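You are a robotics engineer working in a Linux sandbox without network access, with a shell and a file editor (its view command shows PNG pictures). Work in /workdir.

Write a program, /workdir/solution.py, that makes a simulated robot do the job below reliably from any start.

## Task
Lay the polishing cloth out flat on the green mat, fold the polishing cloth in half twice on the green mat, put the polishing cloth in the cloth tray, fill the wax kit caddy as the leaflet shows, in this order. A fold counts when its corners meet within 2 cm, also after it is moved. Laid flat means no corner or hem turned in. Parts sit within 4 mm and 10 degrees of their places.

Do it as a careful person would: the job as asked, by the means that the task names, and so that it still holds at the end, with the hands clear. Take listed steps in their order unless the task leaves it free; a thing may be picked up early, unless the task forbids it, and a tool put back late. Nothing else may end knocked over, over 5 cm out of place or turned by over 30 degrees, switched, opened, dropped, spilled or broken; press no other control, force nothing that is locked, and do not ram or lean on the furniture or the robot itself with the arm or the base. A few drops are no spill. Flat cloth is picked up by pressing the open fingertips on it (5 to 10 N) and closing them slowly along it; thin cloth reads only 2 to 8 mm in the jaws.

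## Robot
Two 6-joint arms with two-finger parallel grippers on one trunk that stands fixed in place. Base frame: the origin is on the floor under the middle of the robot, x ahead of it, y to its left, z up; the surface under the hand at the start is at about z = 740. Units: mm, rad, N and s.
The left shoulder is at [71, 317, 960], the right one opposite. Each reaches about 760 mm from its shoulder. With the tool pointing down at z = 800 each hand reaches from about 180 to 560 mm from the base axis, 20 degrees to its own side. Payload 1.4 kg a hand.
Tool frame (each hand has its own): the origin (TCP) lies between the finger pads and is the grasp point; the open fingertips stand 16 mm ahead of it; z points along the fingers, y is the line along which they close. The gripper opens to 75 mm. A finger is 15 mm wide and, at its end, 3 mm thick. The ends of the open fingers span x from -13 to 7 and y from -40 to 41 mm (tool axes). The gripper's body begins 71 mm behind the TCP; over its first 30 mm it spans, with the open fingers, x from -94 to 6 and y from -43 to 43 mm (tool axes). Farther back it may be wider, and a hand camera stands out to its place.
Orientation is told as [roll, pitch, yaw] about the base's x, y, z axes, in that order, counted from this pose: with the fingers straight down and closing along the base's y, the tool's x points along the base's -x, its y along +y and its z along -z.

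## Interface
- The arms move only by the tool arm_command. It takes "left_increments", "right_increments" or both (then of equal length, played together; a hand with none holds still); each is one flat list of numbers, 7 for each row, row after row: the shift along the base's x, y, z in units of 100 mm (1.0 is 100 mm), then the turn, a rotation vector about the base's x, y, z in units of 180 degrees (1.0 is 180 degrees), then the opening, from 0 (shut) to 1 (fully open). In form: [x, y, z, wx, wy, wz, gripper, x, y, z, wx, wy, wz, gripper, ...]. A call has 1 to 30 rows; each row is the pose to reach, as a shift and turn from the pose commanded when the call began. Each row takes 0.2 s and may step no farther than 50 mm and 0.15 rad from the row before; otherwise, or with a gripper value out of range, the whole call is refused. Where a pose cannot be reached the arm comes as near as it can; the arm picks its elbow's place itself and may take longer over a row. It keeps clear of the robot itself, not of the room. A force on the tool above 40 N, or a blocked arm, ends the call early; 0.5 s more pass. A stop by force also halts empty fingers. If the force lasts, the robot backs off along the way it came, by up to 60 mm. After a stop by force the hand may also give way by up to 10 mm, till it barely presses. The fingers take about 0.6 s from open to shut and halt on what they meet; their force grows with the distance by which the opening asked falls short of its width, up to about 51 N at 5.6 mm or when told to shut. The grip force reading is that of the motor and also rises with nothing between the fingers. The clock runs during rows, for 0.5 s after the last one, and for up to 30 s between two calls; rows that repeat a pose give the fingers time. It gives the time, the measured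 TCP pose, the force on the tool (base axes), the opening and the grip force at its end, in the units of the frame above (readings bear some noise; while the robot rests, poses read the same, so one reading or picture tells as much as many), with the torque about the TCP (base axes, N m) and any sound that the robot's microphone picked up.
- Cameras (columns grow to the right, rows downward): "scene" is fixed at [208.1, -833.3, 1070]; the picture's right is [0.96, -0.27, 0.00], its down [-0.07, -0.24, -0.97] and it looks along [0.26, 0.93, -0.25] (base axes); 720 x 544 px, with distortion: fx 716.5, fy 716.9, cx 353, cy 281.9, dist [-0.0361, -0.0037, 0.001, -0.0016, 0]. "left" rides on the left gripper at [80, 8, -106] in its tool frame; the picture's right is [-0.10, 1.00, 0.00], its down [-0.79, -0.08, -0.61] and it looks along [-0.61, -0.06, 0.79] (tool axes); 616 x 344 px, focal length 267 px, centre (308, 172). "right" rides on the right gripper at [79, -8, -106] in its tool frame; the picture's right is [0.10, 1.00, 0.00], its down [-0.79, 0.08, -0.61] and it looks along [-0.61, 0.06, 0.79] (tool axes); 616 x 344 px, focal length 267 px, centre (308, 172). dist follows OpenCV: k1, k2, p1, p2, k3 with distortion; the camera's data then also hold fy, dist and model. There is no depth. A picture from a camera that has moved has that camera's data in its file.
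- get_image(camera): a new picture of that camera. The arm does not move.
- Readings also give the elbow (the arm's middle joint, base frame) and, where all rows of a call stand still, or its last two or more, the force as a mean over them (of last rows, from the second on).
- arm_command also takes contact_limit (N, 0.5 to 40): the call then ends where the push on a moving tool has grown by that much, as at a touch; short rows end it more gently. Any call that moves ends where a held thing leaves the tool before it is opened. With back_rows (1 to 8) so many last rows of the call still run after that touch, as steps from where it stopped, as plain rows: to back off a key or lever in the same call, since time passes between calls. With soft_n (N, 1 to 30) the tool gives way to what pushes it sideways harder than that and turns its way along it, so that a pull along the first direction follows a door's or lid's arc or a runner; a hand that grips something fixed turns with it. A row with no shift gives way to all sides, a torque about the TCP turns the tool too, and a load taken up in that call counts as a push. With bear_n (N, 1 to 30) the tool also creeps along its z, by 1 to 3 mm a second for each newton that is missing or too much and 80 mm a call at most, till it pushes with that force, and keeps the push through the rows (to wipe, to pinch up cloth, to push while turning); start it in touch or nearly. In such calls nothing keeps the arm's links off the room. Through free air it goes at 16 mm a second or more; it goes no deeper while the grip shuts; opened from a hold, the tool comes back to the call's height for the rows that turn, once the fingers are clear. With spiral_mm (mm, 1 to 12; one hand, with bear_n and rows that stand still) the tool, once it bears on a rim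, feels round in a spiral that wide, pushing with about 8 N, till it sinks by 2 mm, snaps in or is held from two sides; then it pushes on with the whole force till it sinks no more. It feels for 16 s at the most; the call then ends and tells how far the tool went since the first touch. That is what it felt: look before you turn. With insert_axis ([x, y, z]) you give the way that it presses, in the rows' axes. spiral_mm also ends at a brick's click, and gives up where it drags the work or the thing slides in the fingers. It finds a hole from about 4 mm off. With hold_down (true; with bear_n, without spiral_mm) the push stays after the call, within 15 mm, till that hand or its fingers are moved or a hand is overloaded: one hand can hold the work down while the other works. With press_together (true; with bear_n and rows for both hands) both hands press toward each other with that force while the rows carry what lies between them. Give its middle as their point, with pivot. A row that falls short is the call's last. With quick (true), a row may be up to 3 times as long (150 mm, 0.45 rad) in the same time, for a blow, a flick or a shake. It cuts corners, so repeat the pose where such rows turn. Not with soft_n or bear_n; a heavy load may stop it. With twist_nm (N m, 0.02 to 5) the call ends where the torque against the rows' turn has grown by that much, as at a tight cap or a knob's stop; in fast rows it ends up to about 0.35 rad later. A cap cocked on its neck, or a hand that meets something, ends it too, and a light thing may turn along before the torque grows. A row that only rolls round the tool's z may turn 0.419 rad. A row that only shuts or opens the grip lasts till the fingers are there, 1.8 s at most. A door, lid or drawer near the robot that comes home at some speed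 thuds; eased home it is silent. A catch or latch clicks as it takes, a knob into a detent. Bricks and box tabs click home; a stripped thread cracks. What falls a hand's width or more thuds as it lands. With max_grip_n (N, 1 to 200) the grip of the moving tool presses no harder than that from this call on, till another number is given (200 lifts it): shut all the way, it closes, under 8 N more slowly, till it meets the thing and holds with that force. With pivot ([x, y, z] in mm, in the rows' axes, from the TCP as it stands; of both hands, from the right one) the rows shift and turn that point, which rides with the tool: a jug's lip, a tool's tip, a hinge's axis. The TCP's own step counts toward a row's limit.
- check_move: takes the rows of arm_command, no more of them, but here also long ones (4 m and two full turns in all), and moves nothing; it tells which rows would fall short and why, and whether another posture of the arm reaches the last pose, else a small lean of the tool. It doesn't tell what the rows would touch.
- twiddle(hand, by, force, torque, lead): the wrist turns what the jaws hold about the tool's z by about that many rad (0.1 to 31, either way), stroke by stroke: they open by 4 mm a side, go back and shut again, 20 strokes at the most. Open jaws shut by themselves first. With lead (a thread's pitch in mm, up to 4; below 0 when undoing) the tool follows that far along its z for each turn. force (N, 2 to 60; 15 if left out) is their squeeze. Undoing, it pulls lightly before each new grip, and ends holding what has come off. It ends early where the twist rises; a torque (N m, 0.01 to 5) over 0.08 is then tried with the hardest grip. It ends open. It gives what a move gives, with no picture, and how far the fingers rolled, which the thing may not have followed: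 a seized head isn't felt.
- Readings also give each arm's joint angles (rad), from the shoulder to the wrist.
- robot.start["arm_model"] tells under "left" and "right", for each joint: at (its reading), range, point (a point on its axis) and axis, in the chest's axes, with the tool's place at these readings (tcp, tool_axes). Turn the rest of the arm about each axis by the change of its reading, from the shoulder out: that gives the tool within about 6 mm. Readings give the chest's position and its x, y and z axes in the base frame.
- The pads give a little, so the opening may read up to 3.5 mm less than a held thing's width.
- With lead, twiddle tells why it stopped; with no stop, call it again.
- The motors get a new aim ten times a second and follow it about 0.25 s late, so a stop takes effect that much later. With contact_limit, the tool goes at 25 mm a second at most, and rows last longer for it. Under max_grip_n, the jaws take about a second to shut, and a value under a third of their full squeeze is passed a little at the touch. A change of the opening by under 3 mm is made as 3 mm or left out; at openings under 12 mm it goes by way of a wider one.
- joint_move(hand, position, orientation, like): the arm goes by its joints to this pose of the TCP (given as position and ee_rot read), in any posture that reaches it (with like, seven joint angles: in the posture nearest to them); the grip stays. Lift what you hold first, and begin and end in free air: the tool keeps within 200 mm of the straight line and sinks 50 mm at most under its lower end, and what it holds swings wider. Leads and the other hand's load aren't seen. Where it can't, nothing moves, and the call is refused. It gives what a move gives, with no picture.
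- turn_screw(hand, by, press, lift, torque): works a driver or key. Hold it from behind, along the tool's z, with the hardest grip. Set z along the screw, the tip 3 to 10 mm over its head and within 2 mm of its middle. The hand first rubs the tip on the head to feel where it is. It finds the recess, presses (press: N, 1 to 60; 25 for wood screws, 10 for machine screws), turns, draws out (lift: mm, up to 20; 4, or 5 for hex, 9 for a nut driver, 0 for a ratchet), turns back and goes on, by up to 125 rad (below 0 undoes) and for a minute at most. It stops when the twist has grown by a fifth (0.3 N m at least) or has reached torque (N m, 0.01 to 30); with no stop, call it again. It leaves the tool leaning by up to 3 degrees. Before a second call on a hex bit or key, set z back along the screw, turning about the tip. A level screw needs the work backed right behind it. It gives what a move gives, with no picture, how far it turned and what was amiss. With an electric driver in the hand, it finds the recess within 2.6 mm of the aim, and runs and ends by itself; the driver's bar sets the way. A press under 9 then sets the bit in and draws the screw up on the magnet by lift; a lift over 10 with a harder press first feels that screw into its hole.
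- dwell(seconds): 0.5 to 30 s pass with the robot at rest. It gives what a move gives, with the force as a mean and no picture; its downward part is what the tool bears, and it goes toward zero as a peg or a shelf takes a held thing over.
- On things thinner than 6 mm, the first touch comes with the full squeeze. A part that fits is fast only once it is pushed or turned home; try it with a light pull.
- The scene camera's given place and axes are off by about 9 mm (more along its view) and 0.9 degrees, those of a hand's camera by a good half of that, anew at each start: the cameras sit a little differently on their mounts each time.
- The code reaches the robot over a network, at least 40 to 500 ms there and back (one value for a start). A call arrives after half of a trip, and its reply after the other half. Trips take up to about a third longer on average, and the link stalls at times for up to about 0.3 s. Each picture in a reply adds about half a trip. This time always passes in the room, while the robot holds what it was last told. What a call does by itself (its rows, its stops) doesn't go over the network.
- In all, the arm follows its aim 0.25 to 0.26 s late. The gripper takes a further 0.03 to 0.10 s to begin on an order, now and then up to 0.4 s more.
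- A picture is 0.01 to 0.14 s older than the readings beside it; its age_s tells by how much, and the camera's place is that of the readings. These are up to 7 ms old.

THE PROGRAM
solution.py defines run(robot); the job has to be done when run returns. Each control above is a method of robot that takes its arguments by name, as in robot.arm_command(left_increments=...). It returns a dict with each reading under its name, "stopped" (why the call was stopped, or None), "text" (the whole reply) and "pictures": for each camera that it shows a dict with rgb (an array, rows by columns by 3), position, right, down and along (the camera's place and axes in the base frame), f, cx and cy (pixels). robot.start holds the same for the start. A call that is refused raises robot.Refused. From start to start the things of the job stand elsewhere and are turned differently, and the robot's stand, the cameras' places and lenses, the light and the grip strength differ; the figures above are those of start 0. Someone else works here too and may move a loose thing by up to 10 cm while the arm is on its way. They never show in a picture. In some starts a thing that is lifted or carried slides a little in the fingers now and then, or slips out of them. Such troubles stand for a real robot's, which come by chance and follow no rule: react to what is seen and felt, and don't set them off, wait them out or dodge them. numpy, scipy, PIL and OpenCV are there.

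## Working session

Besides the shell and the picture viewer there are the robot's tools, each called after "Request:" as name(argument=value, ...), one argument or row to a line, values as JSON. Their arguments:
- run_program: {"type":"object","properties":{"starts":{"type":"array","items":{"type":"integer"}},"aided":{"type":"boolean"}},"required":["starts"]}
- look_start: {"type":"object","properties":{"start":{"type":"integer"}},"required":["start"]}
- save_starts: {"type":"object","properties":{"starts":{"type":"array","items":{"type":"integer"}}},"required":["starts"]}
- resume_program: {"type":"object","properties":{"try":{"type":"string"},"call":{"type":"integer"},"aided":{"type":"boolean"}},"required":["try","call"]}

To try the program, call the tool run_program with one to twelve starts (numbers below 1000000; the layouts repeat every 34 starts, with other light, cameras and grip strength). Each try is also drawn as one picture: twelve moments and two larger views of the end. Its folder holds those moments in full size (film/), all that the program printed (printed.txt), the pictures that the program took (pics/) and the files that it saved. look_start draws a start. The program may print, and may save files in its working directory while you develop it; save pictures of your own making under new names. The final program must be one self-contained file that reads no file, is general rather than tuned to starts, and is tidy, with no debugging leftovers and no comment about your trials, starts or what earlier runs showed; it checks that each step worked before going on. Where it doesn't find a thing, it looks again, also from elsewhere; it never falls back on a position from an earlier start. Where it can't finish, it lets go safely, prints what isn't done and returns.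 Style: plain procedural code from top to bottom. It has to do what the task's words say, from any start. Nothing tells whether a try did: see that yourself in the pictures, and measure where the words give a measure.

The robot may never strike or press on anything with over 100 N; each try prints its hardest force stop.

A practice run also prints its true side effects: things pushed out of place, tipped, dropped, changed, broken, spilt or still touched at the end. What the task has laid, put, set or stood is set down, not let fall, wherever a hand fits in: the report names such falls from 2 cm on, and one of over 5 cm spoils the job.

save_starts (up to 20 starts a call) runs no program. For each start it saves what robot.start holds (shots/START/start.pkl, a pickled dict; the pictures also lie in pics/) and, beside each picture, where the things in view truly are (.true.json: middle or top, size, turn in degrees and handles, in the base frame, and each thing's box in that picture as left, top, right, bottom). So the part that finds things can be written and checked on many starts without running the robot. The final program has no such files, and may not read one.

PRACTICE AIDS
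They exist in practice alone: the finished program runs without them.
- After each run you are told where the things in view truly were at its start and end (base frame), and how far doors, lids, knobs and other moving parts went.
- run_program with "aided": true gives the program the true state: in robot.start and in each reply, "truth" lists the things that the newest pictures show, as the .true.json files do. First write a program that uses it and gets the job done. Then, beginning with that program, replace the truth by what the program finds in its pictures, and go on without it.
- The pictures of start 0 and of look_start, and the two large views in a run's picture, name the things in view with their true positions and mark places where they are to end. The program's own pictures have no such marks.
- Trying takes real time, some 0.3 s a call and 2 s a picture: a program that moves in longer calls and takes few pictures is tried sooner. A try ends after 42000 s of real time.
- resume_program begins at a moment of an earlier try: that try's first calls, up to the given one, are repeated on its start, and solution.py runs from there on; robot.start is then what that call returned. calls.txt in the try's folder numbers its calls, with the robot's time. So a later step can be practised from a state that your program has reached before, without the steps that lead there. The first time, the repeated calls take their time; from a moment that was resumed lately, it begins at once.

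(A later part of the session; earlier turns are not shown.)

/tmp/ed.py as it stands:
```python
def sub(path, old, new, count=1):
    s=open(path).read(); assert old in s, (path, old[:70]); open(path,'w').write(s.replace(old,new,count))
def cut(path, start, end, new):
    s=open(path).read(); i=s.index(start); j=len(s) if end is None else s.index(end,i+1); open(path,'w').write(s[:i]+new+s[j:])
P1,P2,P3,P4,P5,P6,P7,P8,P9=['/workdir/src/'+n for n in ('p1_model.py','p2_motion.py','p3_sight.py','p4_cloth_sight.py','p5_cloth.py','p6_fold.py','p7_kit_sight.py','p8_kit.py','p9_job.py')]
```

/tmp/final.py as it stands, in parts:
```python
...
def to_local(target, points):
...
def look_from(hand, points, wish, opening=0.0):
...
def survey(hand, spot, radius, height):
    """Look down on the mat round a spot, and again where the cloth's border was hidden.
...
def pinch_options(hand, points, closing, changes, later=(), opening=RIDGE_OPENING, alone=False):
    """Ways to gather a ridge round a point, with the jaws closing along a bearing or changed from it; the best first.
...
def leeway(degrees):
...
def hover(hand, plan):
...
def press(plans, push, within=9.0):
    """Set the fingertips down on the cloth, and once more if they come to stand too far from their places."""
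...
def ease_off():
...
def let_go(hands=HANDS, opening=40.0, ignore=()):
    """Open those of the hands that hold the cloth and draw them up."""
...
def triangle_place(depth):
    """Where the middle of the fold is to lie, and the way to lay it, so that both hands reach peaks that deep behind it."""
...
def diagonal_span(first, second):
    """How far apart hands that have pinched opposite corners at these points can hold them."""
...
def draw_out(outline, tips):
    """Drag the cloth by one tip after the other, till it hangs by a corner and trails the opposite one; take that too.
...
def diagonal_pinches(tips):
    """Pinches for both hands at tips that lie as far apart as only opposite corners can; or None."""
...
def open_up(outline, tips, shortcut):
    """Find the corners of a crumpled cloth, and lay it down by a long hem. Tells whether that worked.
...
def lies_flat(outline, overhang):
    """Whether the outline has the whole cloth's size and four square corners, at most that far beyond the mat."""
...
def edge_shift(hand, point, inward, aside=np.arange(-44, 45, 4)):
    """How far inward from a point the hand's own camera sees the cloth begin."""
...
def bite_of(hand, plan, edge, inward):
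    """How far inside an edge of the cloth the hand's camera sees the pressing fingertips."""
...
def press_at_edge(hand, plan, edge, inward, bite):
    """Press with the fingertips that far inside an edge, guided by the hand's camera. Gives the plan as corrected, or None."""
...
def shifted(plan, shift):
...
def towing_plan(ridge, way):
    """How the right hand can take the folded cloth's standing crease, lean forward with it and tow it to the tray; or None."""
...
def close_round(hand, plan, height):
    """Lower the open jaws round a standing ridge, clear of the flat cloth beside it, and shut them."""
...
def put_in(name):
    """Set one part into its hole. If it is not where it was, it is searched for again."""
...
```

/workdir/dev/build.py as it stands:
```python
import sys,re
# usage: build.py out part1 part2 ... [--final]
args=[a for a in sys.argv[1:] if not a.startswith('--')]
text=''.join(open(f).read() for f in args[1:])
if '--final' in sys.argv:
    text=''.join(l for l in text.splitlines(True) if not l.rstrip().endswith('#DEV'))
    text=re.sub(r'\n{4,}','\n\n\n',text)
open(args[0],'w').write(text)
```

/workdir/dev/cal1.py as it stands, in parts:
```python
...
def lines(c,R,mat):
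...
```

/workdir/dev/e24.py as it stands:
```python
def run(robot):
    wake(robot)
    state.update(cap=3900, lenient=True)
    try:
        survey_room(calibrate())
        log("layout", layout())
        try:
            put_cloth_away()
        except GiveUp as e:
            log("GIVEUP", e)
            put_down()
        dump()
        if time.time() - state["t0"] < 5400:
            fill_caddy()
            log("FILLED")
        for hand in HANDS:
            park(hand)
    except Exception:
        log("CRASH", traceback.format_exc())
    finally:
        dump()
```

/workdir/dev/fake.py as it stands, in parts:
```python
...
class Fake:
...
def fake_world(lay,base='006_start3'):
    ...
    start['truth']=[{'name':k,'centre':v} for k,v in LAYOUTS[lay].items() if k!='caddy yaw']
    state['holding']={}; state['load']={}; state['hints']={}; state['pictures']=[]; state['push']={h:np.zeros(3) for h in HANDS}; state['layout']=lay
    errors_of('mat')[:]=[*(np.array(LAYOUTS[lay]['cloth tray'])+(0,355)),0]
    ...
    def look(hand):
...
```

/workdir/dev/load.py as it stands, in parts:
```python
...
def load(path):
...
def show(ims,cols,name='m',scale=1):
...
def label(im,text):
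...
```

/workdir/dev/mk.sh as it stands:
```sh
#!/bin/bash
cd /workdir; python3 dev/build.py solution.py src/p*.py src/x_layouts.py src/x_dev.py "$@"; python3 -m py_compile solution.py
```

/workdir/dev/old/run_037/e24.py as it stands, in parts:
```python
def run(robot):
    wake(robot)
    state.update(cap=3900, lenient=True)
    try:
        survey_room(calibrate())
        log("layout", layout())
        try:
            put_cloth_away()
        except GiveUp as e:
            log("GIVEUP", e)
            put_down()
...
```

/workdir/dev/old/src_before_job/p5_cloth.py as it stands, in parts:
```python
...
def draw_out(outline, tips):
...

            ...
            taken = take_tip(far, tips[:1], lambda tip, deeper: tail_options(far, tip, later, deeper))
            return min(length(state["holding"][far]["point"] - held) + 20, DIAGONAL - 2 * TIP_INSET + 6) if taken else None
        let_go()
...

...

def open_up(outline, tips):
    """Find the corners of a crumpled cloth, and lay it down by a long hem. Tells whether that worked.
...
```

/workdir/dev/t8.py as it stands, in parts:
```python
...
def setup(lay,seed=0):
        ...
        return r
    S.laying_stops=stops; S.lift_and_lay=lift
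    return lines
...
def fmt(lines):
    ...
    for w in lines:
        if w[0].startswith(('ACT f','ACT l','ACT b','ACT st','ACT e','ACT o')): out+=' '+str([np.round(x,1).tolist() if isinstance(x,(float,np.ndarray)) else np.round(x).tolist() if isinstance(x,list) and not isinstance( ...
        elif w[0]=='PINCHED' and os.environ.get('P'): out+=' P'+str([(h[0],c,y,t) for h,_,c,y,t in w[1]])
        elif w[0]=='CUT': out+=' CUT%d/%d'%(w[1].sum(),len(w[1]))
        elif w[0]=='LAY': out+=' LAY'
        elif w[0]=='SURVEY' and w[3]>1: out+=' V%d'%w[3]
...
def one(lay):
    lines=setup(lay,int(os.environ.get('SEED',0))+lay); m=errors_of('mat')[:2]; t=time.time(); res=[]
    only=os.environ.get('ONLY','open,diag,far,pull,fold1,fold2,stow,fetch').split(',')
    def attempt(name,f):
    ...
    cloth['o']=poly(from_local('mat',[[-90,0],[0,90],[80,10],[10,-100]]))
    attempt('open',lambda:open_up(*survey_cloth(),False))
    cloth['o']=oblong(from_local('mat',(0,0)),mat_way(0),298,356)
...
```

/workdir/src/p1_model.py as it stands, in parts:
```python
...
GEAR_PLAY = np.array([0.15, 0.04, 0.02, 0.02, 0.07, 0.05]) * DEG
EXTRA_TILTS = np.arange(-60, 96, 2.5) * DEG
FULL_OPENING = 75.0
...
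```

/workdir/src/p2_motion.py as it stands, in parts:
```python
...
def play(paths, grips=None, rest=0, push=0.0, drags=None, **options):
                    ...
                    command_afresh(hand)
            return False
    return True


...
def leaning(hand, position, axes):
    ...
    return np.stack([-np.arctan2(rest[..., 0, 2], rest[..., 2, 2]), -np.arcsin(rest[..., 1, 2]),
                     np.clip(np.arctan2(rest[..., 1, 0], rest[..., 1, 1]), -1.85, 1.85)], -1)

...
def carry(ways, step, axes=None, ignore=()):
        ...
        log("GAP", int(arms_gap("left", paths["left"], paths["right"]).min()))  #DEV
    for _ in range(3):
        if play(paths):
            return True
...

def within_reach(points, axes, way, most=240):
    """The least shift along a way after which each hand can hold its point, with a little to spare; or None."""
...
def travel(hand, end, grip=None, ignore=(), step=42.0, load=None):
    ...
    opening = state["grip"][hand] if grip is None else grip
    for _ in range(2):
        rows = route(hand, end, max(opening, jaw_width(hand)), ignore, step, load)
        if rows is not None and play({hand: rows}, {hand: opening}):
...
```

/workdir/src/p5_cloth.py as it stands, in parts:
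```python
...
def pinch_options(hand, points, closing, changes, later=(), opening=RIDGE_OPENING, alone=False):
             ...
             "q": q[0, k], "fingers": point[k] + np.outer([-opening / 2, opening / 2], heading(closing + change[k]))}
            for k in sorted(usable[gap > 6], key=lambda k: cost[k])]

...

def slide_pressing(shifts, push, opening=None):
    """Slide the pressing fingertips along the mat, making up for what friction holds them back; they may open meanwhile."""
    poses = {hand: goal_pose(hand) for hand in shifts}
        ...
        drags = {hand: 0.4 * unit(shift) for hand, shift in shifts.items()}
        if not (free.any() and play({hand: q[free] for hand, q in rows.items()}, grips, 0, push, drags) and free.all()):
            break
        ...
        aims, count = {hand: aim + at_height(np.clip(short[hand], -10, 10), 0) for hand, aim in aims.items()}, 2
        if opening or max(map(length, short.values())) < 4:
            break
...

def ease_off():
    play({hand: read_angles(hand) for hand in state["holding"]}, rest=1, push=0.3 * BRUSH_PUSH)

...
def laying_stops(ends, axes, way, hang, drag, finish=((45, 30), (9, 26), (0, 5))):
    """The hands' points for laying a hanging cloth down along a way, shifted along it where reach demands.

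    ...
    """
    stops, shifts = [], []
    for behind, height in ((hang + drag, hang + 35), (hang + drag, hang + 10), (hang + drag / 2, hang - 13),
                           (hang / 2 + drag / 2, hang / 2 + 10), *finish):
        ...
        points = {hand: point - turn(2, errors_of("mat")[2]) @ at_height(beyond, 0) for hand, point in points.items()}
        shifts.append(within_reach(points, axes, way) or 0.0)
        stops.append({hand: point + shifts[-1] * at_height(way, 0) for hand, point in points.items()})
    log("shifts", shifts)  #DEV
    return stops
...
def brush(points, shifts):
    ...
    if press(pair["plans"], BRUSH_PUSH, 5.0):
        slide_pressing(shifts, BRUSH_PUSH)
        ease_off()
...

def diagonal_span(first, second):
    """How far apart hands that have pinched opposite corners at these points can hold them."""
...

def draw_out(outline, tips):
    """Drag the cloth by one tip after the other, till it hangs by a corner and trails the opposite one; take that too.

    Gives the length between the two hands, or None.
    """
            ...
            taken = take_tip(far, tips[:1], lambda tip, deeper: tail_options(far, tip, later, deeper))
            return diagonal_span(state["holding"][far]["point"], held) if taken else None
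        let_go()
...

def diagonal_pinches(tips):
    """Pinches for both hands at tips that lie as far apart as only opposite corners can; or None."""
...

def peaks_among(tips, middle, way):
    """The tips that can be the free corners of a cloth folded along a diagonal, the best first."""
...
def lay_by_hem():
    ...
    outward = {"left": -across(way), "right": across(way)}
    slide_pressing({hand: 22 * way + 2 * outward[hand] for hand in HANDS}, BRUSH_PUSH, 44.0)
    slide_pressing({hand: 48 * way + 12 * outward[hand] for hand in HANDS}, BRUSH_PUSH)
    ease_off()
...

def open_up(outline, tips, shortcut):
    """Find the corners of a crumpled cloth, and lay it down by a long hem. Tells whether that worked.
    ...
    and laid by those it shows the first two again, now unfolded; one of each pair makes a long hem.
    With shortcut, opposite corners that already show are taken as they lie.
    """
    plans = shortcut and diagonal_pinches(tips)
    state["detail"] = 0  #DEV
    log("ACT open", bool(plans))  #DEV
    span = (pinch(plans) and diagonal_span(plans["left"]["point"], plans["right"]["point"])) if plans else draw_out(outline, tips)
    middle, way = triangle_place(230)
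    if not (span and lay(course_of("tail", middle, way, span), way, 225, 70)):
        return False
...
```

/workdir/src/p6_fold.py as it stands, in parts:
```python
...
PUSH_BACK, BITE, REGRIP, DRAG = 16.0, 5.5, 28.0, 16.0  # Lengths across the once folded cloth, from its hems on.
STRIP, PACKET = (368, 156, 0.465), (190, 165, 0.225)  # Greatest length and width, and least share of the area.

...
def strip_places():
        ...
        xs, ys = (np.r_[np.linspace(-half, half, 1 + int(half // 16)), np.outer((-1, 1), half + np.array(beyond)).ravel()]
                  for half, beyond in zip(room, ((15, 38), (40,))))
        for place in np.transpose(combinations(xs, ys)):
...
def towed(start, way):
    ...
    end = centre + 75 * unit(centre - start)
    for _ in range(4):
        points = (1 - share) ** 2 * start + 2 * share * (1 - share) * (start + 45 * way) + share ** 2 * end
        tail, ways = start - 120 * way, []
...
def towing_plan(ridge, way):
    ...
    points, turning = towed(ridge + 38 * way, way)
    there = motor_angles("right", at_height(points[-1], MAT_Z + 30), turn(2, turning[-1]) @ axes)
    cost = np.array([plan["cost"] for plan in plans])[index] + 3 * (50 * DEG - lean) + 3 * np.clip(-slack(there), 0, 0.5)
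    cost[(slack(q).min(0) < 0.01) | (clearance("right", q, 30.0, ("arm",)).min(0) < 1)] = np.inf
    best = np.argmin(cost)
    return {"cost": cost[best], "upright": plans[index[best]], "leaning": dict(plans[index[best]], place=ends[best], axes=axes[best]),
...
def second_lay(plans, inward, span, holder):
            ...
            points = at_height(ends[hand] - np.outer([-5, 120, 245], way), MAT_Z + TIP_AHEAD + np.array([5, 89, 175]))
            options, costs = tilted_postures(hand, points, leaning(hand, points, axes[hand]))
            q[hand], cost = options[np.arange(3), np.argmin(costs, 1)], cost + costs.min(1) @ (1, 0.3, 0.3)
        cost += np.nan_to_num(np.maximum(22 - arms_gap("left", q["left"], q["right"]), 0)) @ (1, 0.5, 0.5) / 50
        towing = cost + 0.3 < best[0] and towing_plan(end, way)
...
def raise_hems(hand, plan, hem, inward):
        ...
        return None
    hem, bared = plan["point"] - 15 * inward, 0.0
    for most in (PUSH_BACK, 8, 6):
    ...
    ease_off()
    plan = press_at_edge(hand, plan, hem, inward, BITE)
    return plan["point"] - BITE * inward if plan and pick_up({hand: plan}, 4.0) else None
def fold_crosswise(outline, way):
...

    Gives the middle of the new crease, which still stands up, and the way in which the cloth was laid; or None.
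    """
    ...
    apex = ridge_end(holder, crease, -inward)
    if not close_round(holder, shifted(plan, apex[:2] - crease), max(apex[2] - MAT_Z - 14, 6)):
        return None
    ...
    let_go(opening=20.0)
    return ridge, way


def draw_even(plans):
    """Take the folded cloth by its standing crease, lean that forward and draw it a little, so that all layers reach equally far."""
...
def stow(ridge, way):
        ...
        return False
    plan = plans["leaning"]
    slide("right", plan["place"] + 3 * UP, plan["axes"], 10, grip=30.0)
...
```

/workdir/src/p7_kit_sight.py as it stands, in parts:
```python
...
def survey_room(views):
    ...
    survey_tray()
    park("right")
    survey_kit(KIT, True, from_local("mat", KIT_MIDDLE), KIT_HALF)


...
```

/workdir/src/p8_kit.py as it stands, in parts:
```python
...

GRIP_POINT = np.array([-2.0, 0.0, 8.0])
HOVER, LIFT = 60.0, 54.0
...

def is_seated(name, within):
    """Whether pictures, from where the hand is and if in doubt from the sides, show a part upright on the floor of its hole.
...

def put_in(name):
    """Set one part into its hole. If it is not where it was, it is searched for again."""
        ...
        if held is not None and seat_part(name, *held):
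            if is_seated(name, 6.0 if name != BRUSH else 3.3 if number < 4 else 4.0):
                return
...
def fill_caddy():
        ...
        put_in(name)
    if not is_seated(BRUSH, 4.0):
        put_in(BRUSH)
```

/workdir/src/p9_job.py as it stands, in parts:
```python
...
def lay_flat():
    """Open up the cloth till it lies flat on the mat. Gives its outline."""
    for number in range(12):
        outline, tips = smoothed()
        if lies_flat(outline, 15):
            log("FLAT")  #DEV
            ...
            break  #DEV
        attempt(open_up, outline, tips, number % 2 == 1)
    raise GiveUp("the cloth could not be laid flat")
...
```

```bash
cd /workdir; cp -r src dev/old/src_before_038; cat > /tmp/e1.py <<'EOF'
exec(open('/tmp/ed.py').read())
# ---- p5
sub(P5,'for k in sorted(usable[gap > 6], key','for k in sorted(usable[gap > 4], key')
sub(P5,'def slide_pressing(shifts, push, opening=None):\n    """Slide the pressing fingertips along the mat, making up for what friction holds them back; they may open meanwhile."""',
       'def slide_pressing(shifts, passes, opening=None):\n    """Slide the pressing fingertips along the mat; they may open meanwhile. Further passes make up for what friction holds back."""')
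sub(P5,'''    for _ in range(2):
        rows = {hand: motor_angles(hand, *straight(goal_pose(hand), (aim, poses''','''    for _ in range(passes):
        rows = {hand: motor_angles(hand, *straight(goal_pose(hand), (aim, poses''')
sub(P5,'grips, 0, push, drags) and free.all())','grips, 0, BRUSH_PUSH, drags) and free.all())')
sub(P5,'if opening or max(map(length, short.values())) < 4:','if max(map(length, short.values())) < 4:')
sub(P5,'''def ease_off():
    play({hand: read_angles(hand) for hand in state["holding"]}, rest=1''','''def ease_off(hands=HANDS):
    play({hand: read_angles(hand) for hand in hands}, rest=1''')
sub(P5,'slide_pressing(shifts, BRUSH_PUSH)','slide_pressing(shifts, 4)')
sub(P5,'outward[hand] for hand in HANDS}, BRUSH_PUSH, 44.0)','outward[hand] for hand in HANDS}, 1, 44.0)')
sub(P5,'12 * outward[hand] for hand in HANDS}, BRUSH_PUSH)','12 * outward[hand] for hand in HANDS}, 2)')
sub(P5,"laying a hanging cloth down along a way, shifted along it where reach demands.","laying a hanging cloth down along a way, shifted where reach and room demand.")
sub(P5,'''    stops, shifts = [], []
''','''    stops = []
    shifts = []  #DEV
''')
sub(P5,'''        shifts.append(within_reach(points, axes, way) or 0.0)
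        stops.append({hand: point + shifts[-1] * at_height(way, 0) for hand, point in points.items()})
''','''        along = within_reach(points, axes, way, 240)
        aside = along != 0 and within_reach(points, axes, across(way), 40 if along is None else min(abs(along), 40))
        shift = aside * across(way) if aside else (along or 0) * way
        stops.append({hand: point + at_height(shift, 0) for hand, point in points.items()})
        shifts.append(1000 + aside if aside else along or 0)  #DEV
''')
sub(P2,'def within_reach(points, axes, way, most=240):','def within_reach(points, axes, way, most):')
cut(P5,'def diagonal_pinches(tips):','def peaks_among','')
cut(P5,'def diagonal_span(first, second):','def draw_out','')
sub(P5,'return diagonal_span(state["holding"][far]["point"], held) if taken else None','return min(length(state["holding"][far]["point"] - held) + 20, DIAGONAL - 2 * TIP_INSET + 6) if taken else None')
sub(P5,'Gives the length between the two hands, or None.','Gives how far apart the two hands can hold it, or None.')
sub(P5,'def open_up(outline, tips, shortcut):','def open_up(outline, tips):')
cut(P5,'    With shortcut, opposite','    middle, way = triangle_place(230)','''    """
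    state["detail"] = 0  #DEV
    log("ACT open")  #DEV
    span = draw_out(outline, tips)
''')
# ---- p6
cut(P6,'    hem, bared = plan["point"] - 15 * inward, 0.0','    plan = press_at_edge(hand, plan, hem, inward, BITE)','''    hem, shift = plan["point"] - 15 * inward, PUSH_BACK + 4
    for passes in (2, 1, 1):
        slide_pressing({hand: shift * inward}, passes)
        shift = min(PUSH_BACK + 1 + plan["bite"] - bite_of(hand, plan, hem, inward), 9)
        if shift < 3.5:
            break
    ease_off([hand])
''')
sub(P6,'''    if not close_round(holder, shifted(plan, apex[:2] - crease), max(apex[2] - MAT_Z - 14, 6)):''','''    if apex[2] < MAT_Z + 14 or not close_round(holder, shifted(plan, apex[:2] - crease), max(apex[2] - MAT_Z - 14, 6)):''')
sub(P6,'''    Gives the middle of the new crease, which still stands up, and the way in which the cloth was laid; or None.''','''    Gives the middle of the new crease, the way in which the cloth was laid, and the way toward its hems; or None.''')
sub(P6,'''    return ridge, way
''','''    return ridge, way, unit(ends[outer] - ends[holder])
''')
sub(P6,'''            options, costs = tilted_postures(hand, points, leaning(hand, points, axes[hand]))
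            q[hand], cost = options[np.arange(3), np.argmin(costs, 1)], cost + costs.min(1) @ (1, 0.3, 0.3)
''','''            leanings = leaning(hand, points, axes[hand])
            options, costs = tilted_postures(hand, points, leanings)
            costs[np.abs(leanings[:, 2]) >= MOST_SPIN] += np.array([np.inf, 1, 1])[np.abs(leanings[:, 2]) >= MOST_SPIN, None]
            q[hand], cost = options[np.arange(3), np.argmin(costs, 1)], cost + costs.min(1) @ (1, 0.3, 0.3)
''')
sub(P2,'-1.85, 1.85)','-MOST_SPIN, MOST_SPIN)')
sub(P1,'EXTRA_TILTS =','MOST_SPIN = 1.85\nEXTRA_TILTS =')
cut(P6,'def draw_even(plans):','    plan = plans["leaning"]','''def take_crease(plans, way):
    """Shut the right hand round the folded cloth's crease, lower after each miss. Gives the leaning pose to go on to, or None."""
    upright = plans["upright"]
    for height in (10.0, 6.0, 3.0):
        if not hover("right", upright):
            break
        edge = upright["point"] + 15 * way
        upright = shifted(upright, edge - (edge_shift("right", edge, -way, np.arange(-20, 21, 4)) + 11) * way - upright["point"])
        log("ACT crease", height, (upright["point"] - plans["upright"]["point"]) @ way)  #DEV
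        if close_round("right", upright, height):
            return shifted(plans["leaning"], upright["point"] - plans["upright"]["point"])
        let_go()
    return None


def iron_corner(corner, outward):
    """Lay down the top corner of the folded cloth, which may stand up: skim outward over it with shut fingers, and press it."""
    outline = survey("left", corner, 70, 250)[0]
    if outline is None:
        return
    corner = outline[np.argmax(outline @ outward - 1000 * (length(outline - corner) > 70))]
    plan = next((plan for plan in pinch_options("left", corner - 22 * outward, 0.0, leeway(90)[::2], opening=0.0)), None)
    log("ACT iron", to_local("mat", corner), plan and (int(plan["yaw"] / DEG), int(plan["tilt"] / DEG)))  #DEV
    if plan is None or not hover("left", shifted(plan, -28 * outward)):
        return
    slide("left", goal_pose("left")[0] - 28 * UP, step=14)
    press({"left": plan}, BRUSH_PUSH, 5.0)
    slide_pressing({"left": 9 * outward}, 2)
    ease_off(["left"])
    cloth_truth("combed")  #DEV
    press({"left": shifted(plan, 15 * outward)}, BRUSH_PUSH, 5.0)
    let_go(["left"], 0.0)
    survey("left", corner, 70, 250)  #DEV
    park("left")


def draw_even(ridge, way, outward):
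    """Draw the folded cloth a little by its crease, leaning forward, so that all layers reach equally far; iron it and let go.

    Gives the plan by which the crease can be taken again, or None.
    """
    plans = towing_plan(ridge, way)
    park("left")
    plan = plans and take_crease(plans, way)
    if not plan:
        return None
    log("ACT even", plans["upright"]["tilt"] / DEG, plans["lean"] / DEG, plans["there"], plans["turning"] / DEG)  #DEV
    cloth_truth("taken")  #DEV
    slide("right", plan["place"], plan["axes"], 4)
    look("right")["tag"] = "drawn"  #DEV
    cloth_truth("drawn")  #DEV
    iron_corner(ridge - 145 * way + 75 * outward, unit(outward - way))
    play({}, {"right": np.array([8.0, 16, 22])})
    slide("right", plan["place"] - 55 * plan["axes"][:, 2] + 4 * UP, plan["axes"], 12, rest=5)
    look("right")["tag"] = "clear"  #DEV
    cloth_truth("clear")  #DEV
    return plan


def stow(ridge, way, outward):
    """Even out the folded cloth, take it by its last crease and tow it over the rim into the tray, so that its layers stay together."""
    plan = draw_even(ridge, way, outward)
    if plan is None:
        return False
''')
sub(P6,'''        return False
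    plan = plans["leaning"]
''','''        return False
''')
sub(P6,'(190, 165, 0.225)','(200, 170, 0.225)')
# ---- p8
cut(P8,'def is_seated(name, within):','def put_in(name):','''def look_at_hole(name, wish):
    floor, state["floor"] = at_height(hole_of(name), HOLE_FLOOR), 930.0
    return look_from("left", floor + box_corners((50, 50), 850) - TABLE_Z * UP, floor + wish, FULL_OPENING)


def is_seated(name, within):
    """Whether pictures, from where the hand is and if in doubt from the sides, show a part upright on the floor of its hole.

    The brush has room to stand off the middle or to topple, so it takes two pictures, and its place is noted if it does so.
    """
    views = []
    for wish in (None, *SIDE_VIEWS):
        view = look_at_hole(name, wish) if wish else look("left")
        if not (register_on_caddy(view) or (find_caddy([view]) if wish else name != BRUSH)):
            continue
        floor, views = at_height(hole_of(name), HOLE_FLOOR), views[-1:] + [view]
        if name == BRUSH and len(views) < 2:
            continue
        for shown in [views] if name == BRUSH or len(views) < 2 else [views, [view]]:
            foot, _, match = fit_part(shown, name, floor, UP, np.diag([1.5, 1.5, 6.0]))
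            upright = match > 0.45 and abs(foot[2] - floor[2]) < 7
            if upright and name == BRUSH:
                foot = fit_part(shown, name, floor, UP, np.diag([2.5, 2.5, 0.3]))[0]
            log("SEATED", name, "match %.2f" % match, "off", foot - floor)  #DEV
            if upright and length(foot[:2] - floor[:2]) < within:
                return True
        if name == BRUSH and upright:
            note_part(name, at_height(foot, HOLE_FLOOR))
        if name == BRUSH and (upright or find_leaning_brush(views)):
            break
    else:
        del state["parts"][name]
    state["seated"].remove(name)
    return False


def brush_has_toppled():
    """Whether pictures from the sides show the brush leaning in its hole, among the other parts."""
    views = []
    for wish in SIDE_VIEWS:
        views = views[-1:] + [look_at_hole(BRUSH, wish)]
        register_on_caddy(views[-1])
        if len(views) < 2:
            continue
        foot, _, match = fit_part(views, BRUSH, at_height(hole_of(BRUSH), HOLE_FLOOR), UP, 4 * np.eye(3))
        log("STANDS", "match %.2f" % match, foot - at_height(hole_of(BRUSH), HOLE_FLOOR))  #DEV
        if match > 0.45:
            break
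        if find_leaning_brush(views):
            state["seated"].remove(BRUSH)
            return True
    return False


''')
sub(P8,'6.0 if name != BRUSH else 3.3 if number < 4 else 4.0','6.0 if name != BRUSH else 3.5 if number < 3 else 4.3')
sub(P8,'''    if not is_seated(BRUSH, 4.0):
''','''    if brush_has_toppled():
''')
sub(P8,'''    park("right")
    if "caddy" in''','''    park("right")
    state["margin"] = 0.0
    if "caddy" in''')
sub(P8,'GRIP_POINT =','SIDE_VIEWS = ((-190, 0, 280), (-60, 190, 280), (-60, -190, 280))\nGRIP_POINT =')
# ---- p9
sub(P9,'for number in range(12):','for _ in range(12):')
sub(P9,'attempt(open_up, outline, tips, number % 2 == 1)','attempt(open_up, outline, tips)')
sub(P9,'lies_flat(outline, 15)','lies_flat(outline, 20)')
sub(P9,'''    for _ in range(3):
        share''','''    for _ in range(4):
        share''')
EOF
python3 /tmp/e1.py && grep -n "ease_off\|slide_pressing\|within_reach\|itertools" src/p*.py | cut -c1-150; sed -i "s/open_up(\*survey_cloth(),False)/open_up(*survey_cloth())/; /attempt('diag'/d; s/'open,diag,far/'open,far/" dev/t8.py; sed -i "s/state\['layout'\]=lay/state['layout']=lay; state['margin']=float(os.environ.get('MARGIN',8))/" dev/fake.py; dev/mk.sh dev/e24.py; cd dev; timeout 500 python3 t30.py
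```

```text
src/p1_model.py:6:import itertools
src/p2_motion.py:7:        for x, side in itertools.product(np.linspace(6, back, 2 + int(6 - back) // 22), (-1, 1)):
src/p2_motion.py:9:    points += itertools.product((-94, -69, -44, -19, 6), (-47, -24, 0, 24, 47), (-71, -98))
src/p2_motion.py:11:    points += itertools.product((70, 100), (-19, 0, 19), (-96, -126))
src/p2_motion.py:274:    for away, toward in sorted(itertools.product(((0, 0), (50, 0), (110, 0), (30, 65), (180, 0)), repeat=2), key=np.sum):
src/p2_motion.py:381:def within_reach(points, axes, way, most):
src/p5_cloth.py:112:def slide_pressing(shifts, passes, opening=None):
src/p5_cloth.py:134:def ease_off(hands=HANDS):
src/p5_cloth.py:181:        along = within_reach(points, axes, way, 240)
src/p5_cloth.py:182:        aside = along != 0 and within_reach(points, axes, across(way), 40 if along is None else min(abs(along), 40))
src/p5_cloth.py:220:        slide_pressing(shifts, 4)
src/p5_cloth.py:221:        ease_off()
src/p5_cloth.py:417:    slide_pressing({hand: 22 * way + 2 * outward[hand] for hand in HANDS}, 1, 44.0)
src/p5_cloth.py:418:    slide_pressing({hand: 48 * way + 12 * outward[hand] for hand in HANDS}, 2)
src/p5_cloth.py:419:    ease_off()
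src/p6_fold.py:122:        shifts = [within_reach({hand: at_height(plans[0]["point"] - behind * way, MAT_Z + height) for hand, plans in laying.items()
src/p6_fold.py:191:    for degrees, x, y in itertools.product(np.arange(-195, 16, 15), (0, -35, 35, -70, 70), (0, -35, 35, -70, 70, 105)):
src/p6_fold.py:260:        slide_pressing({hand: shift * inward}, passes)
src/p6_fold.py:264:    ease_off([hand])
src/p6_fold.py:340:    slide_pressing({"left": 9 * outward}, 2)
src/p6_fold.py:341:    ease_off(["left"])
src/p7_kit_sight.py:85:    return np.array(list(itertools.product((-half[0], half[0]), (-half[1], half[1]), (TABLE_Z, top))))
src/p7_kit_sight.py:354:    for view, yaw in itertools.product(views, (0, np.pi)):
180 0 0 None [np.float64(0.0), np.float64(0.0), np.float64(0.0)]
180 20 0 None [np.float64(0.0), np.float64(0.0), np.float64(0.0)]
180 0 25 None [np.float64(0.0), np.float64(0.0), np.float64(0.0)]
180 20 25 None [np.float64(0.0), np.float64(0.0), np.float64(0.0)]
180 40 40 None [np.float64(0.0), np.float64(0.0), np.float64(0.0)]
167 0 0 None [np.float64(0.0), np.float64(0.0), np.float64(0.0)]
167 20 0 None [np.float64(0.0), np.float64(0.0), np.float64(0.0)]
167 0 25 None [np.float64(0.0), np.float64(0.0), np.float64(0.0)]
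167 20 25 None [np.float64(0.0), np.float64(0.0), np.float64(0.0)]
167 40 40 None [np.float64(0.0), np.float64(0.0), np.float64(0.0)]
154 0 0 None [np.float64(0.0), np.float64(0.0), np.float64(0.0)]
154 20 0 None [np.float64(0.0), np.float64(0.0), np.float64(0.0)]
154 0 25 None [np.float64(0.0), np.float64(0.0), np.float64(0.0)]
154 20 25 None [np.float64(0.0), np.float64(0.0), np.float64(0.0)]
154 40 40 (np.float64(1.7), 'right', [40, -20], 4) False
140 0 0 None [np.float64(100.0), np.float64(10.0), np.float64(0.0)]
140 20 0 None [np.float64(50.0), np.float64(0.0), np.float64(0.0)]
140 0 25 None [np.float64(50.0), np.float64(0.0), np.float64(0.0)]
140 20 25 None [np.float64(30.0), np.float64(0.0), np.float64(0.0)]
140 40 40 (np.float64(1.7), 'right', [40, -20], 4) [np.float64(0.0), np.float64(0.0), np.float64(0.0)]
128 0 0 None False
128 20 0 (np.float64(1.7), 'right', [40, -20], 4) [np.float64(80.0), np.float64(10.0), np.float64(0.0)]
128 0 25 None [np.float64(80.0), np.float64(10.0), np.float64(0.0)]
128 20 25 (np.float64(1.7), 'right', [40, -20], 4) [np.float64(80.0), np.float64(0.0), np.float64(0.0)]
128 40 40 (np.float64(1.0), 'right', [40, -28], 4) [np.float64(30.0), np.float64(0.0), np.float64(0.0)]
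116 0 0 (np.float64(2.4), 'right', [28, -28], 4) False
116 20 0 (np.float64(1.8), 'right', [36, -32], 4) [np.float64(80.0), np.float64(20.0), np.float64(10.0)]
116 0 25 (np.float64(2.6), 'right', [28, -28], 4) [np.float64(80.0), np.float64(20.0), np.float64(10.0)]
116 20 25 (np.float64(2.1), 'right', [24, -32], 4) [np.float64(70.0), np.float64(0.0), np.float64(0.0)]
116 40 40 (np.float64(1.9), 'right', [36, -32], 4) [np.float64(40.0), np.float64(0.0), np.float64(0.0)]
-167 0 0 None [np.float64(0.0), np.float64(0.0), np.float64(0.0)]
-167 20 0 None [np.float64(0.0), np.float64(0.0), np.float64(0.0)]
-167 0 25 None [np.float64(0.0), np.float64(0.0), np.float64(0.0)]
-167 20 25 None [np.float64(0.0), np.float64(0.0), np.float64(0.0)]
-167 40 40 None [np.float64(0.0), np.float64(0.0), np.float64(0.0)]
-154 0 0 None [np.float64(0.0), np.float64(0.0), np.float64(0.0)]
-154 20 0 None [np.float64(0.0), np.float64(0.0), np.float64(0.0)]
-154 0 25 None [np.float64(0.0), np.float64(0.0), np.float64(0.0)]
-154 20 25 None [np.float64(0.0), np.float64(0.0), np.float64(0.0)]
-154 40 40 None [np.float64(0.0), np.float64(0.0), np.float64(0.0)]
```

```bash
cd /workdir; cat > /tmp/e2.py <<'EOF'
exec(open('/tmp/ed.py').read())
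sub(P6,'((15, 38), (40,))','((15, 40, 60), (40,))')
sub(P6,'''    there = motor_angles("right", at_height(points[-1], MAT_Z + 30), turn(2, turning[-1]) @ axes)
    cost = np.array([plan["cost"] for plan in plans])[index] + 3 * (50 * DEG - lean) + 3 * np.clip(-slack(there), 0, 0.5)
    cost[(slack(q).min(0) < 0.01) | (clearance("right", q, 30.0, ("arm",)).min(0) < 1)] = np.inf
''','''    end, last = at_height(points[-1], MAT_Z + 30), turn(2, turning[-1]) @ axes
    there, spins = motor_angles("right", end, last), leaning("right", end, last)[:, 2]
    cost = np.array([plan["cost"] for plan in plans])[index] + 3 * (50 * DEG - lean) + 3 * np.clip(-slack(there), 0, 0.5)
    cost[np.abs(spins - leaning("right", ends, axes)[:, 2]) > 2.6] = np.inf
    cost[(slack(q).min(0) < 0.01) | (clearance("right", q, 30.0, ("arm",)).min(0) < 1)] = np.inf
    cost += np.abs(spins) >= MOST_SPIN
''')
sub('/workdir/dev/t8.py',"    S.laying_stops=stops;","""    orows=S.__dict__.setdefault('_rows',S.carry_rows)
    def rows(hand,positions,axes,ignore=()):
        r=orows(hand,positions,axes,ignore); q=np.vstack([state['goal'][hand],r])
        dev=length(turn_between(true_pose(hand,r[-1])[1],axes))/DEG; tw=np.abs(np.diff(q[:,5])).sum()/DEG
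        if cloth.get('hang') in(128,158) and length(positions[-1]-positions[0])>80 and (dev>25 or tw>100): lines.append(('TW',hand[0],int(tw),int(dev)))
        return r
    S.carry_rows=rows
    S.laying_stops=stops;""")
sub('/workdir/dev/t8.py',"        elif w[0]=='LAY'","        elif w[0]=='TW': out+=' TW%s%d/dev%d'%w[1:]\n        elif w[0]=='LAY'")
sub('/workdir/dev/t8.py',"'ACT e','ACT o')","'ACT e','ACT o','ACT i')")
EOF
python3 /tmp/e2.py; dev/mk.sh dev/e24.py; cd dev; ONLY=fold1,fold2,stow timeout 570 python3 t8.py 1 12 8 4 26 27 6 0 2>&1 | cut -c1-700
```

```text
1 [ 490. -200.] ['plan 13s'] sim 157 cpu 47  [ACT strip,3.6] [ACT fold,0.6,[-76.7,18.3],154.0] TWl29/dev62 V2 [ACT fold2,right,1.9,[(l,-7,326,40),(r,0,334,-20),(f,0,334,4)]] [ACT lay2,3.2,[-95.1,-60.1],-135.0] TWr22/dev42 V2 [ACT even,0.0,50.0,-1.0,69.5] [ACT iron,[70.9,0.1],None] [ACT stow,31,-64.5] TWr35/dev59 V2
12 [ 440. -150.] ['plan 6s'] sim 183 cpu 44  [ACT strip,1.5] [ACT fold,0.7,[-9.8,26.9],140.0] TWl44/dev52 V3 [ACT fold2,right,1.3,[(l,0,319,40),(r,0,319,-24),(f,0,319,4)]] [ACT lay2,2.5,[-60.1,-60.1],-135.0] TWr10/dev42 V2 [ACT even,0.0,50.0,-1.0,63.4] [ACT iron,[105.9,0.1],(-45,40)] [ACT stow,31,-70.6] TWr40/dev42 V2
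8 [ 490. -100.] ['plan 9s'] sim 182 cpu 33  [ACT strip,2.5] [ACT fold,0.7,[-15.0,66.7],-116.0] TWr40/dev49 GAP12 V3 [ACT fold2,left,1.4,[(l,0,64,-24),(r,0,64,40),(f,0,64,4)]] [ACT lay2,1.7,[25.1,9.9],-45.0] TWl6/dev34 [ACT even,36.0,50.0,0.4,-56.4] [ACT iron,[-35.2,176.1],(-30,0)] [ACT stow,25,-100.8] V2
4 [ 390. -100.] ['plan 11s'] sim 175 cpu 47  [ACT strip,1.5] [ACT fold,0.4,[-9.8,26.9],140.0] TWl41/dev32 V2 [ACT fold2,right,1.0,[(l,0,320,36),(r,0,320,-32),(f,0,320,4)]] [ACT lay2,1.5,[-7.5,-38.6],-120.0] TWr4/dev57 V2 [ACT even,20.0,45.0,0.0,35.9] [ACT iron,[137.3,62.5],(-30,24)] [ACT stow,22,-82.7] V2
26 [440. -50.] ['plan 9s'] sim 180 cpu 25  [ACT strip,1.4] [ACT fold,0.6,[0.0,-33.3],-116.0] TWr43/dev42 V2 [ACT fold2,left,1.2,[(l,0,64,-32),(r,0,64,36),(f,0,64,4)]] [ACT lay2,1.1,[25.1,-25.1],-45.0] V2 [ACT even,28.0,50.0,0.5,-56.5] [ACT iron,[-35.1,141.1],(-30,0)] [ACT stow,25,-101.3] V2
27 [490.   0.] ['plan 11s'] sim 180 cpu 21  [ACT strip,2.0] [ACT fold,0.6,[-15.0,0.0],-116.0] TWr46/dev59 V2 [ACT fold2,left,1.1,[(l,0,63,-32),(r,0,63,36),(f,0,63,4)]] [ACT lay2,1.4,[25.1,-25.1],-45.0] TWl16/dev34 V2 [ACT even,36.0,50.0,0.5,-56.7] [ACT iron,[-35.1,141.0],(-14,0)] [ACT stow,25,-101.1] V2
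6 [340.   0.] ['plan 27s'] sim 183 cpu 49  [ACT strip,2.1] [ACT fold,0.5,[24.8,-26.9],-140.0] V2 [ACT fold2,left,1.0,[(l,0,40,-28),(r,0,40,40),(f,0,40,4)]] [ACT lay2,0.8,[60.1,-60.1],-45.0] GAP13 V2 [ACT even,20.0,50.0,0.6,-64.2] [ACT iron,[-0.2,106.1],(-30,0)] [ACT stow,28,-109.5] V2
0 [440. 100.] ['plan 5s'] sim 185 cpu 14  [ACT strip,1.4] [ACT fold,0.6,[0.0,-43.1],-128.0] TWr49/dev47 V2 [ACT fold2,left,1.0,[(l,0,52,-32),(r,0,52,36),(f,0,52,4)]] [ACT lay2,1.0,[25.1,-60.1],-45.0] V2 [ACT even,28.0,50.0,0.6,-56.8] V2 [ACT iron,[-35.1,106.0],(-14,0)] V2 [ACT stow,25,-101.5] V2
```

```bash
cd /workdir/dev; (nohup python3 t8.py 11 15 2 18 13 9 10 3 22 20 28 32 5 1 7 > /tmp/t8.out 2>&1 &) ; cd ..; for s in 6 15 2 32 18 11 28 26 19 22 20; do echo "== $s: $(grep -E "DONE|FLAT|STOWED|GIVEUP|TAIL" runs/037_start$s/log.txt | awk '{ if ($3=="DONE") printf "%s%s@%d ", substr($4,1,6), ($5=="True"?"+":"-"), $2/60; else if ($3=="TAIL") printf "t "; else printf "%s ", $3 }')"; done
```

```text
== 6: t t open_u+@32 pull_t+@34 pull_t+@37 pull_t+@39 open_u-@41 pull_t+@43 pull_t+@45 t t open_u+@71 pull_t+@74 pull_t+@77 pull_t+@79 GIVEUP 
== 15: t t open_u+@29 pull_t+@31 pull_t+@33 pull_t+@36 FLAT fold_l+@42 fold_c+@58 stow+@64 STOWED 
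== 2: t t open_u-@18 open_u-@27 t t open_u-@44 t t open_u+@70 pull_t+@73 pull_t+@75 pull_t+@78 FLAT fold_l+@82 fold_c+@103 GIVEUP 
== 32: t t t t open_u+@40 pull_t+@42 FLAT fold_l+@45 fold_c+@59 stow+@66 STOWED 
== 18: t t open_u+@29 pull_t+@32 open_u-@34 pull_t+@36 t t open_u+@64 pull_t+@66 GIVEUP 
== 11: t t open_u-@20 open_u-@28 t open_u+@50 pull_t+@52 pull_t+@54 FLAT fold_l+@58 fold_c+@71 stow+@79 STOWED 
== 28: t t open_u+@33 pull_t+@36 FLAT fold_l+@41 fold_c+@58 stow+@66 GIVEUP 
== 26: t t open_u+@35 pull_t+@38 FLAT fold_l+@43 fold_c+@66 stow+@76 GIVEUP 
== 19: t t open_u-@24 t t t t open_u-@45 t t open_u+@73 pull_t+@76 pull_t+@78 FLAT fold_l+@83 fold_c+@98 stow-@100 GIVEUP 
== 22: t t open_u+@28 pull_t+@31 open_u-@33 pull_t-@34 t t open_u+@60 FLAT fold_l+@64 fold_c+@81 stow-@84 GIVEUP 
== 20: t t open_u-@21 t t open_u+@50 pull_t+@52 t open_u+@74 pull_t+@76 pull_t+@79 FLAT fold_l+@85 fold_c+@110 stow+@118 GIVEUP 
```

```bash
cd /workdir; for s in 22 20 18 15 32 11 28 26 19 2 6; do echo "== $s"; awk '/TRUTH held/{h=$0} /ACT take/{t2=t1; t1=$0} /PINCHED/{p2=p1; p1=$0} /DONE open_up True/{f=1; hh=h; pp=p2 " " p1} f&&/TRUTH survey/{print pp; print hh; print $0; f=0}' runs/037_start$s/log.txt | sed 's/^ *[0-9.]* *[0-9]* //; s/ [0-9.]* *[0-9]* PINCHED//; s/diag.*//' | cut -c1-140; done
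```

```text
== 22
PINCHED [('left', 2.0, 7, -23, 32)]  [('right', 2.6, 0, 89, 20)]
TRUTH held [[-72, 172, 2], [-53, -183, 2], [170, -192, 2], [154, 141, 25]] open 0.82 top 31.0 sides [356. 223. 334. 229.] 
TRUTH survey [[-93, 153, 1], [-144, -199, 1], [152, -207, 3], [151, 128, 25]] open 0.94 top 25.0 sides [356. 296. 336. 246.] 
PINCHED [('right', 2.2, -7, 76, 28)]  [('left', 2.3, 7, -32, 0)]
TRUTH held [[167, 164, 1], [168, -186, 10], [-59, -184, 5], [-58, 170, 1]] open 0.78 top 36.0 sides [350. 227. 354. 225.] 
TRUTH survey [[150, 179, 1], [159, -170, 10], [-132, -178, 1], [-145, 179, 1]] open 1.0 top 10.0 sides [349. 291. 357. 295.] 
== 20
PINCHED [('left', 2.3, 0, -68, 20)]  [('right', 2.5, 0, 61, 0)]
TRUTH held [[166, 190, 4], [168, -157, 1], [-60, -168, 1], [-60, 179, 9]] open 0.77 top 36.0 sides [347. 228. 347. 226.] 
TRUTH survey [[157, 182, 4], [159, -162, 1], [-134, -181, 1], [-54, 162, 1]] open 0.9 top 24.0 sides [344. 294. 352. 212.] 
PINCHED [('right', 2.5, -7, 33, 20)]  [('left', 2.3, 0, -67, 0)]
TRUTH held [[163, -160, 1], [168, 185, 5], [-58, 181, 1], [-74, -172, 1]] open 0.82 top 31.0 sides [345. 226. 353. 237.] 
TRUTH survey [[159, -159, 1], [163, 188, 5], [-132, 196, 1], [-121, -150, 1]] open 0.94 top 19.0 sides [347. 295. 346. 280.] 
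== 18
PINCHED [('right', 2.7, 0, 70, 4)]  [('left', 2.3, 0, -62, 0)]
TRUTH held [[167, -174, 1], [163, 174, 1], [-76, 179, 1], [-56, -176, 5]] open 0.8 top 32.0 sides [348. 239. 356. 223.] 
TRUTH survey [[157, -180, 1], [159, 171, 1], [-91, 162, 1], [-136, -184, 1]] open 0.93 top 17.0 sides [351. 250. 349. 293.] 
PINCHED [('right', 2.3, 0, 60, 0)]  [('left', 2.7, 0, -60, 0)]
TRUTH held [[162, 175, 1], [157, -163, 22], [-61, -179, 2], [-76, 176, 1]] open 0.79 top 32.0 sides [339. 219. 355. 238.] 
TRUTH survey [[160, 173, 3], [142, -170, 22], [-138, -182, 1], [-105, 161, 1]] open 0.93 top 22.0 sides [344. 281. 345. 265.] 
== 15
PINCHED [('left', 2.6, 0, -47, 4)]  [('right', 2.6, 0, 69, 0)]
TRUTH held [[-36, 168, 0], [-36, -184, 1], [186, -186, -2], [179, 138, 27]] open 0.79 top 31.0 sides [352. 222. 325. 219.] 
TRUTH survey [[-84, 174, 1], [-103, -184, 1], [181, -193, 1], [179, 138, 27]] open 0.96 top 27.0 sides [359. 284. 332. 267.] 
== 32
PINCHED [('left', 2.4, 0, -65, 8)]  [('right', 2.6, 0, 58, 0)]
TRUTH held [[-64, -167, 1], [-58, 186, 2], [164, 179, 1], [160, -168, 9]] open 0.77 top 27.0 sides [353. 222. 347. 224.] 
TRUTH survey [[-124, -154, 1], [-150, 203, 3], [144, 199, 1], [151, -150, 9]] open 0.98 top 19.0 sides [358. 294. 349. 275.] 
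== 11
PINCHED [('right', 2.6, 0, 72, 8)]  [('left', 2.6, 0, -61, 0)]
TRUTH held [[-65, 166, 1], [-60, -178, 2], [142, -198, 1], [163, 143, 1]] open 0.77 top 25.0 sides [344. 203. 342. 229.] 
TRUTH survey [[-127, 168, 1], [-133, -190, 1], [141, -198, 1], [162, 143, 1]] open 0.96 top 17.0 sides [358. 274. 342. 290.] 
== 28
PINCHED [('right', 2.6, 0, 39, 12)]  [('left', 2.7, 0, -75, 0)]
TRUTH held [[166, -169, 1], [165, 184, 2], [-56, 184, 1], [-58, -171, 1]] open 0.81 top 31.0 sides [353. 221. 355. 224.] 
TRUTH survey [[158, -175, 1], [150, 179, 2], [-121, 174, 1], [-139, -183, 1]] open 0.98 top 19.0 sides [354. 271. 357. 297.] 
== 26
PINCHED [('right', 2.2, -7, 48, 12)]  [('left', 2.5, 0, -63, 0)]
TRUTH held [[168, -180, 1], [167, 167, 2], [-49, 161, 1], [-77, -174, 26]] open 0.78 top 32.0 sides [347. 216. 337. 246.] 
TRUTH survey [[155, -161, 1], [147, 188, 2], [-146, 194, 3], [-110, -160, 1]] open 0.93 top 19.0 sides [349. 293. 356. 265.] 
== 19
PINCHED [('right', 2.6, 0, 70, 12)]  [('left', 2.2, 0, -61, 0)]
TRUTH held [[-70, 163, 1], [-73, -189, 8], [163, -183, 5], [154, 157, 13]] open 0.8 top 33.0 sides [352. 236. 340. 224.] 
TRUTH survey [[-125, 163, 1], [-137, -193, 10], [156, -190, 5], [151, 153, 13]] open 0.98 top 13.0 sides [356. 293. 343. 276.] 
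== 2
PINCHED [('right', 2.6, 0, 71, 0)]  [('left', 2.3, 0, -48, 0)]
TRUTH held [[191, 163, -2], [185, -175, 14], [-32, -181, 1], [-34, 169, 2]] open 0.76 top 24.0 sides [338. 217. 350. 225.] 
TRUTH survey [[184, 166, 0], [167, -179, 14], [-109, -179, 1], [-110, 177, 1]] open 0.98 top 14.0 sides [346. 276. 356. 294.] 
== 6
PINCHED [('left', 2.4, 0, -55, 0)]  [('right', 2.7, 0, 60, 0)]
TRUTH held [[188, -176, 1], [190, 168, 9], [-48, 183, 1], [-37, -172, 1]] open 0.8 top 31.0 sides [344. 239. 355. 225.] 
TRUTH survey [[185, -177, 1], [185, 171, 10], [-74, 172, 1], [-109, -180, 2]] open 0.94 top 17.0 sides [348. 259. 354. 294.] 
PINCHED [('right', 2.4, 0, 61, 0)]  [('left', 2.7, 0, -63, 0)]
TRUTH held [[187, 182, -2], [187, -162, 12], [-45, -173, 1], [-33, 175, 1]] open 0.79 top 30.0 sides [344. 233. 348. 220.] 
TRUTH survey [[178, 193, 1], [186, -158, 13], [-67, -165, 1], [-117, 186, 1]] open 0.94 top 18.0 sides [351. 253. 355. 295.] 
```

```bash
cd /workdir; grep -n "^TIP_INSET\|^FLAP\|FLAP\b.*=\|RIDGE_OPENING.*=" src/p4*.py src/p1*.py | cut -c1-220; cd dev; cat > v20.py <<'EOF'
# python3 v20.py RUN s:k:hand,.. : pictures held/slid/slid/opened of the k-th hem lay
from load import *
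ims=[]; cache={}
for item in sys.argv[2].split(','):
    s,k,hand=item.split(':')
    if s not in cache: cache={s:load(f'{sys.argv[1]}_start{s}')}
    V=[v for v in cache[s] if v['hand'][0]==hand]; tags=[v.get('tag') for v in V]
    i=[i for i in range(len(V)-2) if tags[i:i+3]==['held','slid','slid']][int(k)]
    for v in V[i:i+3]: ims.append(label(np.clip(v['rgb'][20:260,130:490]*1.4,0,255),item+' '+str(v.get('tag'))))
show(ims,3,scale=float(sys.argv[3]))
EOF
python3 v20.py 037 18:0:l,18:0:r,18:1:l,22:0:l,20:0:l 0.9
```

```text
src/p1_model.py:53:PINCH_PUSH, BRUSH_PUSH, RIDGE_OPENING, WIDE_RIDGE = 8.0, 6.0, 48.0, 56.0
src/p1_model.py:54:TIP_INSET, FLAP, EDGE = 30.0, 14.0, 11.0
```

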